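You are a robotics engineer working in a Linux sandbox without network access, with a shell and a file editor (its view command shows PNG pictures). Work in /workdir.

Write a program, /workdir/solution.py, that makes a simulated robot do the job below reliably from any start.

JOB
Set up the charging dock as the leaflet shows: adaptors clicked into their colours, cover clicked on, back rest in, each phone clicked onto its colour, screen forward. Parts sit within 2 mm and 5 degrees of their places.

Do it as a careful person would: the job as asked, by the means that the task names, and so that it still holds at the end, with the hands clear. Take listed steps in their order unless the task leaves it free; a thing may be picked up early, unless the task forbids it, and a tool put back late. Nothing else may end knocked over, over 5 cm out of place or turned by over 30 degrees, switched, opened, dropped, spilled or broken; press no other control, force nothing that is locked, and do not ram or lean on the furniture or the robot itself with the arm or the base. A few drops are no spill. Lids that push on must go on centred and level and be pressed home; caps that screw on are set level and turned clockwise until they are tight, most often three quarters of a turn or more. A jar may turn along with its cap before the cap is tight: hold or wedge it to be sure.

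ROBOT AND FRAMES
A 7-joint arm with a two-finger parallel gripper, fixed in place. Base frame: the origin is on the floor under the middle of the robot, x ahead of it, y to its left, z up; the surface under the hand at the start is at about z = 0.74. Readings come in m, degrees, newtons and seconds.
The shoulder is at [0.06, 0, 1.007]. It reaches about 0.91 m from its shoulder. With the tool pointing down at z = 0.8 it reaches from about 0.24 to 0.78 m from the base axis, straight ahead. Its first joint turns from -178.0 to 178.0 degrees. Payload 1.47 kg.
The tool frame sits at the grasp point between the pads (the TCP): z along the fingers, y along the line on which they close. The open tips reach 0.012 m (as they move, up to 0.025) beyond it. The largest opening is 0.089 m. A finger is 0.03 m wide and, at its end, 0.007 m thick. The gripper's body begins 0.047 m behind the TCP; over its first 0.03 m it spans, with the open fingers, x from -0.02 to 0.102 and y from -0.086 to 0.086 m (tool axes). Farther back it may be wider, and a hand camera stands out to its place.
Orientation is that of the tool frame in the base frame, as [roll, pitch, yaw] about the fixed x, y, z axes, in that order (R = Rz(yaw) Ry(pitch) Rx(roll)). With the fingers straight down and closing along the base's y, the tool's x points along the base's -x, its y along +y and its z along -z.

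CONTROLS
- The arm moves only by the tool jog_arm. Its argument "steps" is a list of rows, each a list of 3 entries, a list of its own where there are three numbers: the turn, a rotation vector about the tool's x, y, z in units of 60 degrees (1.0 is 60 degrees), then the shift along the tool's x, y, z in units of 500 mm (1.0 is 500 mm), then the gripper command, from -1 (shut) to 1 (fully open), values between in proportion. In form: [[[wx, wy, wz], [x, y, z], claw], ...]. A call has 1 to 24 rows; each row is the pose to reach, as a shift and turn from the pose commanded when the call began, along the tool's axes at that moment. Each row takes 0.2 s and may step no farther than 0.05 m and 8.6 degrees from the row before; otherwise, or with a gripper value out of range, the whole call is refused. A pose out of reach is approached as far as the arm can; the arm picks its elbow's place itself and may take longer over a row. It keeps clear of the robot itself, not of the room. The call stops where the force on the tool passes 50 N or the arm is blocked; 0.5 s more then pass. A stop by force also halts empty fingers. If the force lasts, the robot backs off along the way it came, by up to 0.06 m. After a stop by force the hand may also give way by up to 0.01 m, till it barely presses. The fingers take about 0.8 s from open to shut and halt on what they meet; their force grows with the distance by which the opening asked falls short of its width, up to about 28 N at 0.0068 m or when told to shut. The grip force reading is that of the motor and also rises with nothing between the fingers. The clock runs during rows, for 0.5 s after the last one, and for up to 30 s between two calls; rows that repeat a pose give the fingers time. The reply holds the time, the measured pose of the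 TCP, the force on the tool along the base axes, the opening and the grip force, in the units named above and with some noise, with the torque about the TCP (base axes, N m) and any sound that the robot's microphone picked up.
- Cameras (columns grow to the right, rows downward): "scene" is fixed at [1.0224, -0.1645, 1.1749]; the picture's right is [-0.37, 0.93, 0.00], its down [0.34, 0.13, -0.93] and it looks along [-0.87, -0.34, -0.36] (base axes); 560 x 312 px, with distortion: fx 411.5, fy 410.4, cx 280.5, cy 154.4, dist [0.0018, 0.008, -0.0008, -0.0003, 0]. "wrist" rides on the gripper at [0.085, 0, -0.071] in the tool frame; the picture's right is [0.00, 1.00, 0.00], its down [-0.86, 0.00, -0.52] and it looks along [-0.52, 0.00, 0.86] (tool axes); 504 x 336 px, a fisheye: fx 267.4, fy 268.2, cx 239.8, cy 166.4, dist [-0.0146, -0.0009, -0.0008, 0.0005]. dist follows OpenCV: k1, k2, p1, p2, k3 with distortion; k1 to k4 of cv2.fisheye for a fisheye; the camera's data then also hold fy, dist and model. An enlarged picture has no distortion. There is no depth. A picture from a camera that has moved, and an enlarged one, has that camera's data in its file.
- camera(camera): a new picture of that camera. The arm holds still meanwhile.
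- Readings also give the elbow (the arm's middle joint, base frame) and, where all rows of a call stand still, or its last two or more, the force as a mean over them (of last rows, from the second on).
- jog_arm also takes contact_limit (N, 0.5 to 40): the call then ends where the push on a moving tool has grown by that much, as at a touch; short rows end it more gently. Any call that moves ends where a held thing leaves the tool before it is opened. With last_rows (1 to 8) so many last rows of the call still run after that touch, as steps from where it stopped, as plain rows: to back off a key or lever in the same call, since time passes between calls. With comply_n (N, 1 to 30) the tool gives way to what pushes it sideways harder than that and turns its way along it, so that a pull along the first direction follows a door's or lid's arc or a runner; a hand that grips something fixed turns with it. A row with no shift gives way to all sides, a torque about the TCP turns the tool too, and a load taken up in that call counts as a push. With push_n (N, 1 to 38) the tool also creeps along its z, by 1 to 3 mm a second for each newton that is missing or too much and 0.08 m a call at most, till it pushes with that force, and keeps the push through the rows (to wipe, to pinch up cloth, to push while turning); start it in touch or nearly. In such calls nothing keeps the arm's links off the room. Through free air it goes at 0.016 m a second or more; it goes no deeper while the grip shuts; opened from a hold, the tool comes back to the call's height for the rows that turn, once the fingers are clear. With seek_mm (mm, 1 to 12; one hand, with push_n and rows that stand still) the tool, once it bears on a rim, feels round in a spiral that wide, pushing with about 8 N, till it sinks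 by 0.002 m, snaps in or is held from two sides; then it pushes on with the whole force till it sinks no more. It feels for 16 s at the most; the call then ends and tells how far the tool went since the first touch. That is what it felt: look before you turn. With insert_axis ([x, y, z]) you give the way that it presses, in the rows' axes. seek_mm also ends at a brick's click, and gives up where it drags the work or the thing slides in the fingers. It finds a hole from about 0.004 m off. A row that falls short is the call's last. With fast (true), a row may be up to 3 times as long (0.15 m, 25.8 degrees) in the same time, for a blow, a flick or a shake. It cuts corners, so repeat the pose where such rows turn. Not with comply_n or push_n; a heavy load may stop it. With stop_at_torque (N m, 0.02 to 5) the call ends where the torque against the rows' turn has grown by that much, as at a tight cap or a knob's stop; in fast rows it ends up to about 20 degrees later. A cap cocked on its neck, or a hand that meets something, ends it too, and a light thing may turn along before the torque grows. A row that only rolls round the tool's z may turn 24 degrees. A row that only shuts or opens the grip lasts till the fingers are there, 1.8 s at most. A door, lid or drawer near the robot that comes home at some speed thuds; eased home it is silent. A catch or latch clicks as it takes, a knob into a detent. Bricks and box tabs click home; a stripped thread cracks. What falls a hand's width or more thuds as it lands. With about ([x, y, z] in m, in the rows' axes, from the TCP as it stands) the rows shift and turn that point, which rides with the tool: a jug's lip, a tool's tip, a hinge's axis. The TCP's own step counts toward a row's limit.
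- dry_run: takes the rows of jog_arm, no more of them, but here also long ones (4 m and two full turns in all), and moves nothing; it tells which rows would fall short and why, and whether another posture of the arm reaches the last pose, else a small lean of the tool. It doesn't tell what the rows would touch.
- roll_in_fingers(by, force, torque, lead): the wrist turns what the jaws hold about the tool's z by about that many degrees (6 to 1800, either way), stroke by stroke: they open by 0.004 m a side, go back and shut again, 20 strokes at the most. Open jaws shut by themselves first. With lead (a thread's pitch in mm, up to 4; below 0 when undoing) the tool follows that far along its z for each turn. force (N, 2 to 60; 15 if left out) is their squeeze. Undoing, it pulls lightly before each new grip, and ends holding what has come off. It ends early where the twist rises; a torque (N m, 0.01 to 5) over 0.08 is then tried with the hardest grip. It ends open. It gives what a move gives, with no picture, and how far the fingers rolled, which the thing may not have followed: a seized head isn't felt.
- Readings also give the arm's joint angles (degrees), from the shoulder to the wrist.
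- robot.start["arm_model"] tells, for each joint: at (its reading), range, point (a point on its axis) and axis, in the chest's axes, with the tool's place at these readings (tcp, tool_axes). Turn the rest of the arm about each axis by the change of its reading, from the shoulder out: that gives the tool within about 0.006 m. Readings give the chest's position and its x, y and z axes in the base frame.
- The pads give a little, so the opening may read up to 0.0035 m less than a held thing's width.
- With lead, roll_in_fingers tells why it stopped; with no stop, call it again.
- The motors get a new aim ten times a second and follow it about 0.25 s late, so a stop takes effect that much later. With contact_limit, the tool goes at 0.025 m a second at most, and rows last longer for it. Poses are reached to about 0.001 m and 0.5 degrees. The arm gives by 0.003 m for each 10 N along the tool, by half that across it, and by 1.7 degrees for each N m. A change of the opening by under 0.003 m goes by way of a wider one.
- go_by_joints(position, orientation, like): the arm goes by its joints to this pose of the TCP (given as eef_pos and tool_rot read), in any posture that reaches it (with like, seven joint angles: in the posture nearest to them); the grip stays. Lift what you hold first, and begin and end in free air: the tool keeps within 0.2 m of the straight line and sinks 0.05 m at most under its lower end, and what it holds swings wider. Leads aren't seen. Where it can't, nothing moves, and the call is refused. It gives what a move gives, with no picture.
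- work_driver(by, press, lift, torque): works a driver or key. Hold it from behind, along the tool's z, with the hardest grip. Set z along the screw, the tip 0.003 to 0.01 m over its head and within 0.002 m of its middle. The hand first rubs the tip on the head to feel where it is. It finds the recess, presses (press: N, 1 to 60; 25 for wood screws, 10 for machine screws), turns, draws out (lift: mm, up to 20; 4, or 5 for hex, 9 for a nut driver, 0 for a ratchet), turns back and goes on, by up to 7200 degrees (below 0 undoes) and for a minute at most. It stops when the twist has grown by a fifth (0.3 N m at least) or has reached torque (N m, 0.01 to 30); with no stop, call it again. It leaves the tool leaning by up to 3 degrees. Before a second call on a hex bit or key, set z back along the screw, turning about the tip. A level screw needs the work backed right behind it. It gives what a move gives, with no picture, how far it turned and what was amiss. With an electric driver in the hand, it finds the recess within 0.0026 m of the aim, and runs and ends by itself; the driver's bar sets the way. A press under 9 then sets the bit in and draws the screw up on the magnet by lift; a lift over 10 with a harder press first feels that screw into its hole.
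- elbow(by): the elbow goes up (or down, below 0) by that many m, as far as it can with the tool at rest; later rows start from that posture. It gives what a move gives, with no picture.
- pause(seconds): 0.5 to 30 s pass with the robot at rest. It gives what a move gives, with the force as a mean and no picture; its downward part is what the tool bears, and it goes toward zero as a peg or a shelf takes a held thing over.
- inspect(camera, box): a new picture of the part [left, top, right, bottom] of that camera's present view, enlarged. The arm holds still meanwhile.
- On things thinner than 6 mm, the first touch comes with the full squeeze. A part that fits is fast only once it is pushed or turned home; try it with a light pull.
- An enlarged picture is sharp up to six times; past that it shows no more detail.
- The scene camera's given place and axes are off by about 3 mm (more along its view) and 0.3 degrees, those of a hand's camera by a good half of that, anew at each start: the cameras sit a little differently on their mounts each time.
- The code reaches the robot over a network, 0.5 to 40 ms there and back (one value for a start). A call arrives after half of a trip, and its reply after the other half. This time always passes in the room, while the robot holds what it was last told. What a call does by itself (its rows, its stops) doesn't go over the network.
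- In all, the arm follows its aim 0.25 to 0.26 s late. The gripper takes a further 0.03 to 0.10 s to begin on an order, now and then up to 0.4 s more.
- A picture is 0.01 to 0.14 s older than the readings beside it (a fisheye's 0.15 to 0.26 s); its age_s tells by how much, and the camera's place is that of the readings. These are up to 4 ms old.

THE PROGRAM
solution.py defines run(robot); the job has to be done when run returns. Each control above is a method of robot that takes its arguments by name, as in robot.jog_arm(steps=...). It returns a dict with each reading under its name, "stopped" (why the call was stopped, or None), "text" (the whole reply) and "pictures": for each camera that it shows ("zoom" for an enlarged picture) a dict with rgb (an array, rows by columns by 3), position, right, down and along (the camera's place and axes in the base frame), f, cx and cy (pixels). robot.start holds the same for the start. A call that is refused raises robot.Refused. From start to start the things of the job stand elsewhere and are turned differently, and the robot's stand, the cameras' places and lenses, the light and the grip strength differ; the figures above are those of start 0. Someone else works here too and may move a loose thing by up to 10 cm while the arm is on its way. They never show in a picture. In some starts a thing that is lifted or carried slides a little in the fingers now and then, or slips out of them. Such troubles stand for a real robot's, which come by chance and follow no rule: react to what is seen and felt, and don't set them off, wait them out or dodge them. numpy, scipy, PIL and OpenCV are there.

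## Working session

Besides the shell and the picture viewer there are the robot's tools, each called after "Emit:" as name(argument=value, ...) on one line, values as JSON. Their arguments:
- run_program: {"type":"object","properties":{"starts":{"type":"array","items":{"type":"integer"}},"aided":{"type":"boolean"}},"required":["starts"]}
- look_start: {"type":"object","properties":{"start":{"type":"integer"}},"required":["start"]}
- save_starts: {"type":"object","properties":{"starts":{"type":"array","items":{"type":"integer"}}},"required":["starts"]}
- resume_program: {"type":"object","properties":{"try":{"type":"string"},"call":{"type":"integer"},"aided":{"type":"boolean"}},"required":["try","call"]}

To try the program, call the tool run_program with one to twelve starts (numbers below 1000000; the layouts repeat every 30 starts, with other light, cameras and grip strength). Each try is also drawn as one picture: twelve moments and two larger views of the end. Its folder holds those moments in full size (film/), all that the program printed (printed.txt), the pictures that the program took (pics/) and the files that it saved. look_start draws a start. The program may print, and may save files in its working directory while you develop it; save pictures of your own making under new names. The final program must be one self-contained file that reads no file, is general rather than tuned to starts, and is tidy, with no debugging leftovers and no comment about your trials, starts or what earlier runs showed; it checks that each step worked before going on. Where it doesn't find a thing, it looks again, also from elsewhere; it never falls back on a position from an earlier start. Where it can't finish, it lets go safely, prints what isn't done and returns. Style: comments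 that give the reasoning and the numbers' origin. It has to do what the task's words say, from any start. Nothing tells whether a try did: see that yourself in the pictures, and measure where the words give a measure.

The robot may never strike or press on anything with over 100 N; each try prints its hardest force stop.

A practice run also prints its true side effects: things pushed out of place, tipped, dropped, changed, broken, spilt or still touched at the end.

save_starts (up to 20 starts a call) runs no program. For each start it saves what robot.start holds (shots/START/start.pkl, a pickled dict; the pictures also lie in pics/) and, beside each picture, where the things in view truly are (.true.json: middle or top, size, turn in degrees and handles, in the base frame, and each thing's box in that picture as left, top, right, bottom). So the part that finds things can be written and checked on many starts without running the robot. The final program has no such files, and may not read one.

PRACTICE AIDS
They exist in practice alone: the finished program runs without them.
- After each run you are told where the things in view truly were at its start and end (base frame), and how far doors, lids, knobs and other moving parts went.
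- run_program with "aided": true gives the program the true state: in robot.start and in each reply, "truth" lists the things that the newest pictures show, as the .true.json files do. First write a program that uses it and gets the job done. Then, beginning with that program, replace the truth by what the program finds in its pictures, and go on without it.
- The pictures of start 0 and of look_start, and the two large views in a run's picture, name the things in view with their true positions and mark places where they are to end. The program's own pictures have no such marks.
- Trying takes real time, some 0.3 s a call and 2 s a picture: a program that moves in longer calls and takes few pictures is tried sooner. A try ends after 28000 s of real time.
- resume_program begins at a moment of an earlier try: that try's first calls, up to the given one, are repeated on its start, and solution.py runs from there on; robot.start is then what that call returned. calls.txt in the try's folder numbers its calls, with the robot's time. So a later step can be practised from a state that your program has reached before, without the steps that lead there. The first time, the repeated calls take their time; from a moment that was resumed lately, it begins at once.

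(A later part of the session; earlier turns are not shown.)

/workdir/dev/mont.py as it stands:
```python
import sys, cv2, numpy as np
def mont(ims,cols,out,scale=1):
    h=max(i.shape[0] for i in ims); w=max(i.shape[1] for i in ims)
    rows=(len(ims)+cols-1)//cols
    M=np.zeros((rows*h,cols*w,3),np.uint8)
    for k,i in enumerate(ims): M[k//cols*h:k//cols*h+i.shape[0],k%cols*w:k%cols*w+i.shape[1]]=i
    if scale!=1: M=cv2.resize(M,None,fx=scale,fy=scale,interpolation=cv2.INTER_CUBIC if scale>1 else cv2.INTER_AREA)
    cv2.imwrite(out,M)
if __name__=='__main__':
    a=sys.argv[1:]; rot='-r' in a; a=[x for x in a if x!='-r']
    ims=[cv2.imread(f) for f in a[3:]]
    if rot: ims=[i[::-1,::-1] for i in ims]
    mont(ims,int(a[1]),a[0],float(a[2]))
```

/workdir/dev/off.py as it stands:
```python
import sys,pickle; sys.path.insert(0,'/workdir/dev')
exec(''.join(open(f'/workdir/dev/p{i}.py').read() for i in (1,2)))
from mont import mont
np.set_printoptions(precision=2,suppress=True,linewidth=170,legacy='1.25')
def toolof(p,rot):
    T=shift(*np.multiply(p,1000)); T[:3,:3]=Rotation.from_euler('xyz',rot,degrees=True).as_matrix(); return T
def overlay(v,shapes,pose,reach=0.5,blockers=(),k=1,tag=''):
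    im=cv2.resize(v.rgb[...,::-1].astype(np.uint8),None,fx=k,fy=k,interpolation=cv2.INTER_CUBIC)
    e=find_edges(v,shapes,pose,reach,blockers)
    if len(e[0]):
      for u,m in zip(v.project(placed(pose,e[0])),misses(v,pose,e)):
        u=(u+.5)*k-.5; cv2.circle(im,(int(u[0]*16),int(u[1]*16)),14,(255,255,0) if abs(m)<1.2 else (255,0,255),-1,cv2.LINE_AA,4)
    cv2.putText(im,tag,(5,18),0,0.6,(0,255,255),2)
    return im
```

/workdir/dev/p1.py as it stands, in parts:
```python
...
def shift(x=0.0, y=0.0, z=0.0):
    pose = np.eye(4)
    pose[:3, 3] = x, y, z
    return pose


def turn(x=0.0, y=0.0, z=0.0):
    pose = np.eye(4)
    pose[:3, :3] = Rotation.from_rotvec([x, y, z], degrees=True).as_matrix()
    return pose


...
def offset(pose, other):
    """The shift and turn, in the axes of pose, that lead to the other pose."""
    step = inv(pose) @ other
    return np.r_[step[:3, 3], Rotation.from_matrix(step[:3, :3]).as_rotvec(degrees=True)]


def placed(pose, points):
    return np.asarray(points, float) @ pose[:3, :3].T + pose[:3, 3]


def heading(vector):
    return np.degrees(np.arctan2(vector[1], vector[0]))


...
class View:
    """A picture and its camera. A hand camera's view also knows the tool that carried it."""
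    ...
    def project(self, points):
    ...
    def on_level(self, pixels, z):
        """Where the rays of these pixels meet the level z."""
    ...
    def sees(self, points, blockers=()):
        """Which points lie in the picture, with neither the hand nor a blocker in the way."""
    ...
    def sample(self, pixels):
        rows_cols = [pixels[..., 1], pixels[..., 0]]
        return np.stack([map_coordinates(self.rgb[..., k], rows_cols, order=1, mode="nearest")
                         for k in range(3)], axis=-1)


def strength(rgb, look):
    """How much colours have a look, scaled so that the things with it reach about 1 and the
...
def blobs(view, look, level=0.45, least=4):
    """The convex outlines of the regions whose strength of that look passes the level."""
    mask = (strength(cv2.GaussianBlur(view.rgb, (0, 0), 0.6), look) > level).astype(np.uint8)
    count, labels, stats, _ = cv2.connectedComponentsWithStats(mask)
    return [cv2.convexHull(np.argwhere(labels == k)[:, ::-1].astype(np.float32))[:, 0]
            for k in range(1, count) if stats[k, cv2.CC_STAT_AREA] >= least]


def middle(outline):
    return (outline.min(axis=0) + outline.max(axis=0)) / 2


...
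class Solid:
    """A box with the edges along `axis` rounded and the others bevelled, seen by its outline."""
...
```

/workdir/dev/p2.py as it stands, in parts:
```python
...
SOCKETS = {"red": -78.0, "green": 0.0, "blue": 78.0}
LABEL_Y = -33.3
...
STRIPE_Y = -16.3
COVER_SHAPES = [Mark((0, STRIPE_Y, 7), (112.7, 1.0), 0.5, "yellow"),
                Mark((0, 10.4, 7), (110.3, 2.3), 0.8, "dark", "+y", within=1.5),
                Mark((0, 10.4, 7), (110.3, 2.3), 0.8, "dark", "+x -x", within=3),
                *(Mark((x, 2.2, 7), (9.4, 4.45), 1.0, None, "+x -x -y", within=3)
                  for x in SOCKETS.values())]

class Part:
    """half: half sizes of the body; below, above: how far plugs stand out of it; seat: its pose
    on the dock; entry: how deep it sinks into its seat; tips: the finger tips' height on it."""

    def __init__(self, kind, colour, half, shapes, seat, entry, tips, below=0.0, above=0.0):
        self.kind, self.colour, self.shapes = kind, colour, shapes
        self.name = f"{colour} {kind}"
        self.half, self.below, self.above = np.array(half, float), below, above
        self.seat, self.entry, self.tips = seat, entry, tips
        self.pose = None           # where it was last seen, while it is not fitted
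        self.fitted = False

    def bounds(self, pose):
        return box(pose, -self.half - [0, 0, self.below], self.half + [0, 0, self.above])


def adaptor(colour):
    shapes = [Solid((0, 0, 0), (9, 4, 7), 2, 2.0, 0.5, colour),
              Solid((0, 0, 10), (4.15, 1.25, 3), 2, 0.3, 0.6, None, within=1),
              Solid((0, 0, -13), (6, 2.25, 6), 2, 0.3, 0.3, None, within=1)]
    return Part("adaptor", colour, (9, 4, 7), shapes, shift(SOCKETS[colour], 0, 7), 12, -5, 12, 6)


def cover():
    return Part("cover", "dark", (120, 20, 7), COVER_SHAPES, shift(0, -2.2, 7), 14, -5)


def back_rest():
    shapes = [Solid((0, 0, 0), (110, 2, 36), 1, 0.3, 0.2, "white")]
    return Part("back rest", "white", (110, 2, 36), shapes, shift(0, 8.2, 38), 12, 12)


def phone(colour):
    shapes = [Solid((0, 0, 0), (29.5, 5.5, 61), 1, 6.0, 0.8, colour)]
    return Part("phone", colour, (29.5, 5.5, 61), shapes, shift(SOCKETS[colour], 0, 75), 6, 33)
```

View /workdir/dev/a.png

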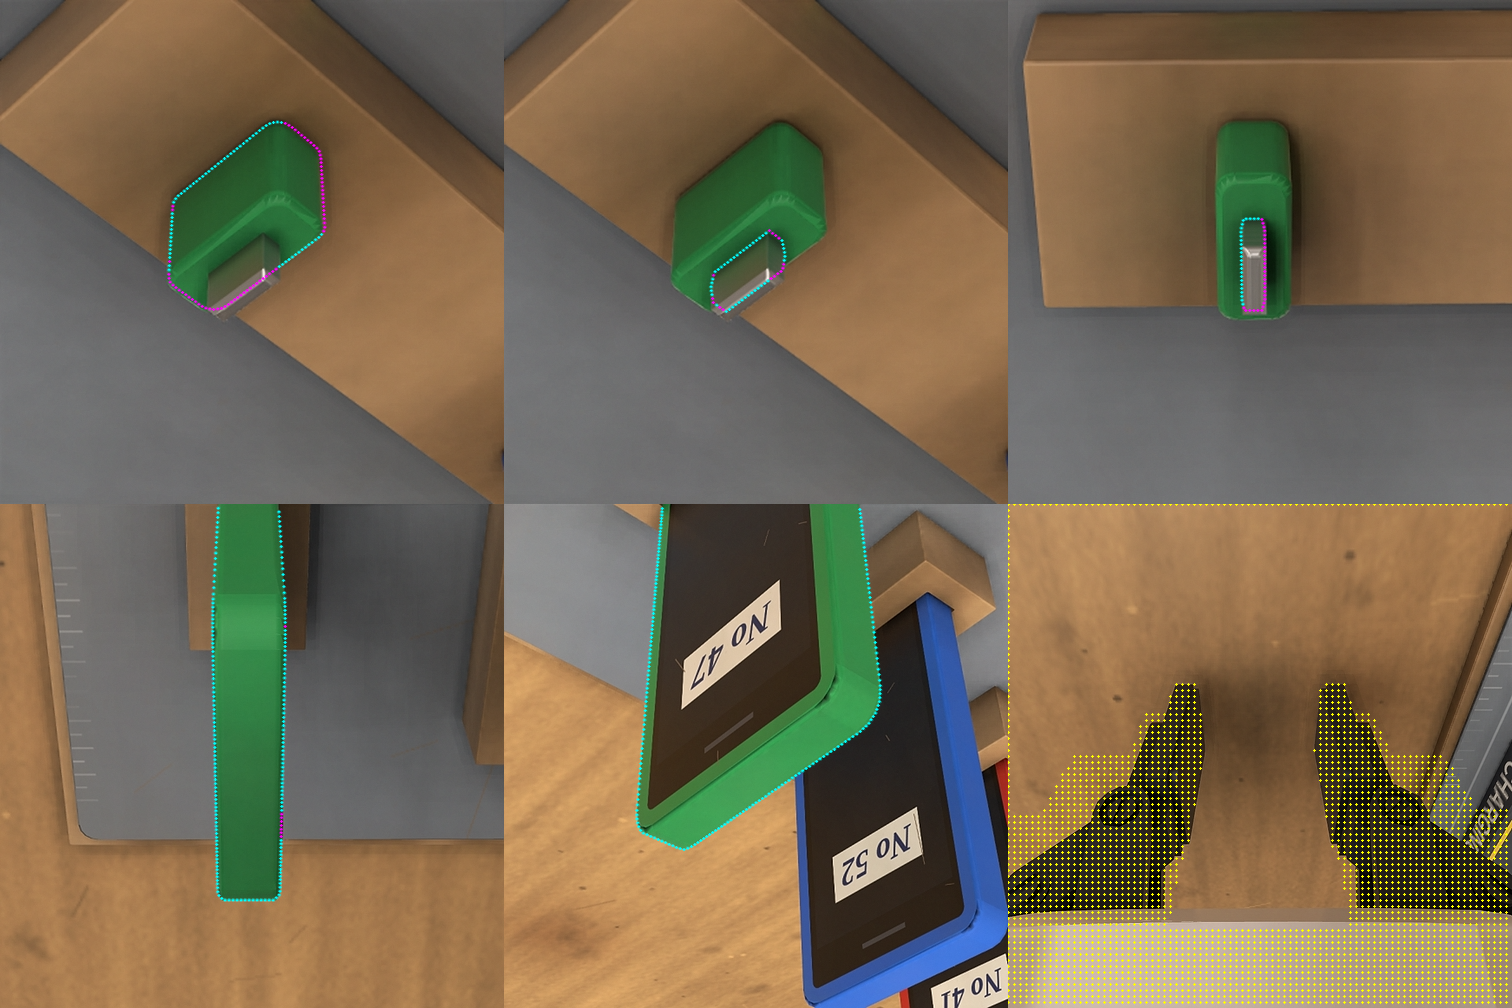

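```bash
cd /workdir; python3 - <<'E'
s=open('dev/p2.py').read()
s=s[:s.index('class Part:')]
s+='''class Part:
    """One loose part of the kit.

    half: half sizes of its body; below, above: how far its plugs stand out of the body.
    seat: its pose on the dock; entry: how deep it sinks into the seat.
    stored: the height of its middle over the dock's top while it waits; sunk: how much of it
    its holder hides. tips: the height of the finger tips on it; grips: where along it they may
    take it, toward the camera (below 0) or away. stage: where it waits for the last look, from
    the seat."""

    def __init__(self, kind, colour, half, shapes, seat, entry, stored, tips, stage,
                 grips=(0,), sunk=0.0, below=0.0, above=0.0):
        self.kind, self.colour, self.name = kind, colour, f"{colour} {kind}"
        self.half, self.below, self.above = np.array(half, float), below, above
        self.shapes, self.seat, self.entry = shapes, seat, entry
        self.stored, self.sunk, self.tips, self.grips, self.stage = stored, sunk, tips, grips, stage
        self.thickness = 2 * half[1]
        self.pose = None           # where it was last seen
        self.home = None           # where it was first seen, in its holder
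        self.fitted = False

    def bounds(self, pose):
        return box(pose, -self.half - [0, 0, self.below], self.half + [0, 0, self.above])

    def corners(self, pose):
        at, half = self.bounds(pose)
        return placed(at, half * list(itertools.product((-1, 1), repeat=3)))


def adaptor(colour):
    shapes = [Solid((0, 0, 0), (9, 4, 7), 2, 2.0, 0.7, colour),
              Solid((0, 0, 10), (4.15, 1.25, 3), 2, 0.2, 0.6, None, within=0.8),
              Solid((0, 0, -13), (6, 2.25, 6), 2, 0.2, 0.3, None, within=0.8)]
    return Part("adaptor", colour, (9, 4, 7), shapes, shift(SOCKETS[colour], 0, 7), entry=12,
                stored=-3, tips=-5, stage=(0, 0, 36), below=12, above=6)


def cover():
    # It waits behind its seat, where it does not hide the dock's labels.
    return Part("cover", "dark", (120, 20, 7), COVER_SHAPES, shift(0, -2.2, 7), entry=14,
                stored=-19, tips=-3.5, stage=(0, 26, 36), grips=(0, *range(-90, 91, 15)))


def back_rest():
    # Taken off its middle, so that the camera sees one end of it in the hand.
    shapes = [Solid((0, 0, 0), (110, 2, 36), 1, 0.3, 0.2, "white")]
    return Part("back rest", "white", (110, 2, 36), shapes, shift(0, 8.2, 38), entry=12,
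                stored=12, tips=10, stage=(0, 0, 34), grips=(-32,))


def phone(colour):
    # It waits in front of its seat, as it ends less than 1 mm from the back rest.
    shapes = [Solid((0, 0, 0), (29.6, 5.3, 61), 1, 6.5, 0.9, colour)]
    return Part("phone", colour, (29.6, 5.3, 61), shapes, shift(SOCKETS[colour], 0, 75), entry=6,
                stored=40, tips=31, stage=(0, -12, 22), sunk=19)


# ---------------------------------------------------------------------------- first guesses

def dock_guess(view, z):
    """The dock's rough pose from its row of coloured labels on white, or None."""
    spots = {colour: [view.on_level(middle(b), z)[0] for b in blobs(view, colour, 0.35)]
             for colour in SOCKETS}
    painted = np.array([(x, LABEL_Y + y, 0) for x in (-20, -7, 7, 20) for y in (-4.5, 4.5)])
    blank = np.array([(x, y, 0) for x in (-114, -39, 39, 114) for y in (-37, -30, 30)])
    best, best_score = None, 0.35
    for first, second in itertools.combinations(SOCKETS, 2):
        apart = SOCKETS[second] - SOCKETS[first]
        for p, q in itertools.product(spots[first], spots[second]):
            if abs(norm(q - p) / apart - 1) > 0.12:
                continue
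            pose = (shift(*(p + q) / 2) @ turn(z=heading(q - p))
                    @ shift(-(SOCKETS[first] + SOCKETS[second]) / 2, -LABEL_Y))
            score = 0.0
            for colour, x in SOCKETS.items():
                inside, outside = placed(pose, painted + [x, 0, 0]), placed(pose, blank)
                paint = [np.clip(strength(view.sample(view.project(points)), colour), 0, 1)
                         * view.sees(points) for points in (inside, outside)]
                score += paint[0].mean() / 3 - paint[1].mean()
            if score > best_score:
                best, best_score = pose, score
    return best


def cover_guesses(view, z):
    """Rough poses of the cover from its yellow stripe, a thin bright line 225 mm long with the
    dark body on one side; each with the length that was seen of it, the longest first."""
    smooth = cv2.GaussianBlur(view.rgb, (0, 0), 0.6)
    yellow = smooth[..., 1] - smooth[..., 2]
    size = 2 * int(2.5 * view.focal[0] / (view.pose[2, 3] - z) + 1.5) + 1
    ridge = cv2.morphologyEx(yellow, cv2.MORPH_TOPHAT, np.ones((size, size), np.uint8))
    mask = (ridge > 0.13 * np.median(smooth[..., 1])) & (strength(smooth, "yellow") > 0.35)
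    count, labels = cv2.connectedComponents(mask.astype(np.uint8))
    guesses = []
    for k in np.nonzero(np.bincount(labels.ravel())[1:] >= 20)[0] + 1:
        points = view.on_level(np.argwhere(labels == k)[:, ::-1].astype(float), z)
        centre = points.mean(axis=0)
        along = np.linalg.svd(points - centre, full_matrices=False)[2][0]
        pose = shift(*centre) @ turn(z=heading(along))
        x, y, _ = placed(inv(pose), points).T
        if not 60 < np.ptp(x) < 260 or y.std() > 2.5:
            continue
        pose = pose @ shift((x.min() + x.max()) / 2)
        # The slot, 27 mm behind the stripe, and the body before it are dark and not coloured.
        sides = [pose @ turn(z=angle) @ shift(0, -STRIPE_Y, -7) for angle in (0, 180)]
        body = np.array([(t, y, 7) for t in np.linspace(-0.4, 0.4, 9) * np.ptp(x)
                         for y in (-9, -5, 9.5, 11.5, 16)])
        light = [view.sample(view.project(placed(side, body))).max(axis=1).mean() for side in sides]
        if min(light) < 0.9 * max(light):
            guesses.append((sides[np.argmin(light)], np.ptp(x)))
    return sorted(guesses, key=lambda guess: -guess[1])


def solid_guesses(view, part, stances, sunk=0.0):
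    """Rough poses of a plain-coloured part, the likeliest first. Each stance (a pose at the
    right height) is slid and turned until its outline matches that of a region of that colour."""
    if part.colour == "white":
        white = strength(view.rgb, "white")
        dim, bright = np.percentile(white, [40, 97])
        outlines = [b for share in (0.35, 0.55, 0.75)
                    for b in blobs(view, "white", dim + share * (bright - dim), 100)]
    else:
        outlines = blobs(view, part.colour, least=25)
    points = part.shapes[0].points.copy()
    points[:, 2] = np.maximum(points[:, 2], sunk - part.half[2])
    angles = np.linspace(0, 2 * np.pi, 24, endpoint=False)
    directions = np.array([np.cos(angles), np.sin(angles)])
    guesses = []
    for outline, stance in itertools.product(outlines, stances):
        extent = (outline @ directions).max(axis=0) + 0.3
        centre = view.on_level(middle(outline), stance[2, 3])[0]
        per_mm = view.focal[0] / norm(centre - view.pose[:3, 3])

        def pose_of(x):
            return shift(centre[0] + x[0], centre[1] + x[1]) @ turn(z=x[2]) @ stance

        def errors(x):
            model = view.project(placed(pose_of(x), points))
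            return ((model @ directions).max(axis=0) - extent) / per_mm / norm(part.half)

        start = min(([0, 0, yaw] for yaw in range(0, 180, 12)), key=lambda x: norm(errors(x)))
        if np.abs(errors(start)).mean() < 0.3:
            result = least_squares(errors, start, loss="soft_l1", f_scale=0.03, diff_step=1e-3,
                                   x_scale=[1, 1, 2], max_nfev=25)
            guesses.append((np.abs(result.fun).mean(), pose_of(result.x)))
    return [pose for error, pose in sorted(guesses, key=lambda guess: guess[0]) if error < 0.1]
'''
s=s.replace('''            result = least_squares(errors, start, loss="soft_l1", f_scale=0.03, diff_step=1e-3,
                                   x_scale=[1, 1, 2], max_nfev=25)''','''            result = least_squares(errors, start, loss="soft_l1", f_scale=0.03, max_nfev=25)''')
s=s.replace("    count, labels = cv2.connectedComponents(mask.astype(np.uint8))","    labels = cv2.connectedComponents(mask.astype(np.uint8))[1]")
open('dev/p2.py','w').write(s)
E
cat > dev/t2.py <<'E'
exec(open('/workdir/dev/off.py').read())
import json,time
def load(s):
    d=pickle.load(open(f'shots/{s}/start.pkl','rb')); th={}
    for c in ('scene','wrist'):
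        for t in json.load(open(f'shots/{s}/pics/000_{c}.true.json'))['things']: th[t['name']]=t
    T={n:shift(*np.multiply(t['centre'],1000))@turn(z=t['yaw']) for n,t in th.items()}
    return d,T
for s in range(30):
    d,T=load(s); D=T['blue cased phone']@shift(-232,10,-40) if 'blue cased phone' in T else T['white back rest']@shift(0,-98,-12)
    t0=time.time(); v=View(d['pictures']['scene']); g=dock_guess(v,772)
    tool=toolof(d['eef_pos'],d['tool_rot']); w=View(d['pictures']['wrist']); w=View(d['pictures']['wrist'],tool,inv(tool)@w.given,89)
    gw=dock_guess(w,772); f=lambda g,T:None if g is None else offset(T,g)[[0,1,5]].round(0).astype(int).tolist()
    C=T['dark dock cover']; vis=w.sees(placed(C,[(x,-16,7) for x in range(-110,111,10)])).mean()
    print(s,f(g,D),f(gw,D),'vis %.1f'%vis,[(f(c,C),int(l)) for c,l in cover_guesses(w,760)],round(time.time()-t0,2))
E
python3 dev/t2.py
```

```text
0 [13, 4, 0] [1, 3, -1] vis 1.0 [([4, 3, 0], 213), ([240, 118, -83], 68)] 0.21
1 [-2, 2, 0] None vis 0.4 [([-60, -2, 1], 96)] 0.12
2 [1, -5, 0] None vis 0.0 [] 0.08
3 [1, -5, 1] None vis 1.0 [([5, -1, -1], 225)] 0.15
4 [13, 2, 0] [-2, -2, 0] vis 1.0 [([2, 0, 0], 227)] 0.17
5 [3, -4, -1] [-1, 1, 0] vis 0.2 [([133, 418, 36], 83), ([163, 457, -155], 68)] 0.18
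6 [9, 6, 0] [2, -5, 1] vis 1.0 [([3, -4, 0], 222), ([56, 196, -72], 64)] 0.17
7 [-3, 8, 0] None vis 0.0 [] 0.1
8 [-9, -1, 0] None vis 0.0 [] 0.09
9 [17, 4, 0] [1, 1, 0] vis 1.0 [([4, 1, -2], 212)] 0.21
10 [3, 6, 1] [3, 1, 0] vis 1.0 [([3, -1, 1], 218)] 0.2
11 [-2, -3, 0] [2, -1, 0] vis 1.0 [([233, 269, 93], 93)] 0.22
12 [3, 9, 0] [-1, 30, 0] vis 1.0 [([-42, 1, 0], 137)] 0.2
13 [0, 0, 0] None vis 0.9 [([7, -4, 0], 201)] 0.11
14 [1, 2, 0] [3, -5, 0] vis 1.0 [([3, -3, 0], 220)] 0.19
15 [-9, -1, 0] [3, 0, 0] vis 0.5 [([59, -3, 0], 105)] 0.12
16 [7, 9, 1] [0, -1, 0] vis 1.0 [([-2, 0, 0], 223)] 0.16
17 [0, -3, 0] [-1, -3, 0] vis 1.0 [([1, 3, 0], 218)] 0.18
18 [0, -3, 0] [2, 0, 0] vis 1.0 [([-16, 0, 0], 180)] 0.21
19 [0, 1, 0] [0, -1, 0] vis 0.5 [([-78, 273, 24], 134)] 0.21
20 [-2, -1, 0] [-1, -1, 0] vis 1.0 [([41, 0, 1], 136), ([-70, -3, 1], 74)] 0.2
21 [21, 4, 0] None vis 0.9 [([11, 0, -2], 202)] 0.2
22 [-1, 2, 0] [1, 1, 0] vis 1.0 [([25, 1, 0], 170)] 0.18
23 [1, 1, 0] [-1, 4, 0] vis 1.0 [([-66, -3, 1], 100)] 0.21
24 [14, 10, 0] [5, 1, 0] vis 1.0 [] 0.17
25 [4, 5, 0] [2, -3, 0] vis 1.0 [] 0.17
26 [1, -2, 0] [2, 1, 0] vis 1.0 [([-6, -3, 0], 216), ([-78, -177, 134], 69), ([-120, -170, -63], 60)] 0.15
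27 [6, 9, 1] [2, 2, 0] vis 1.0 [([42, -2, 1], 140)] 0.22
28 [2, 8, 0] [3, 0, 0] vis 1.0 [([-37, -1, 0], 155)] 0.19
29 None [-1, -2, 0] vis 1.0 [([-1, -2, 0], 222), ([291, -83, 12], 68)] 0.21
```

```bash
cd /workdir; ls; ls dev runs
```

```text
dev
pics
runs
shots
solution.py
start0
dev:
M14.npy
a.png
b.png
base.py
cal14.npy
meas1.py
meas2.py
mont.py
off.py
p1.py
p2.py
sc0.png
sc1.png
sc2.png
show.py
survey.py
survey2.py
t1.py
t2.py

runs:
002_start1
004_start14
005_start14
006_start14
007_start14
008_start14
009_start14
010_start14
011_start14
012_start14
```

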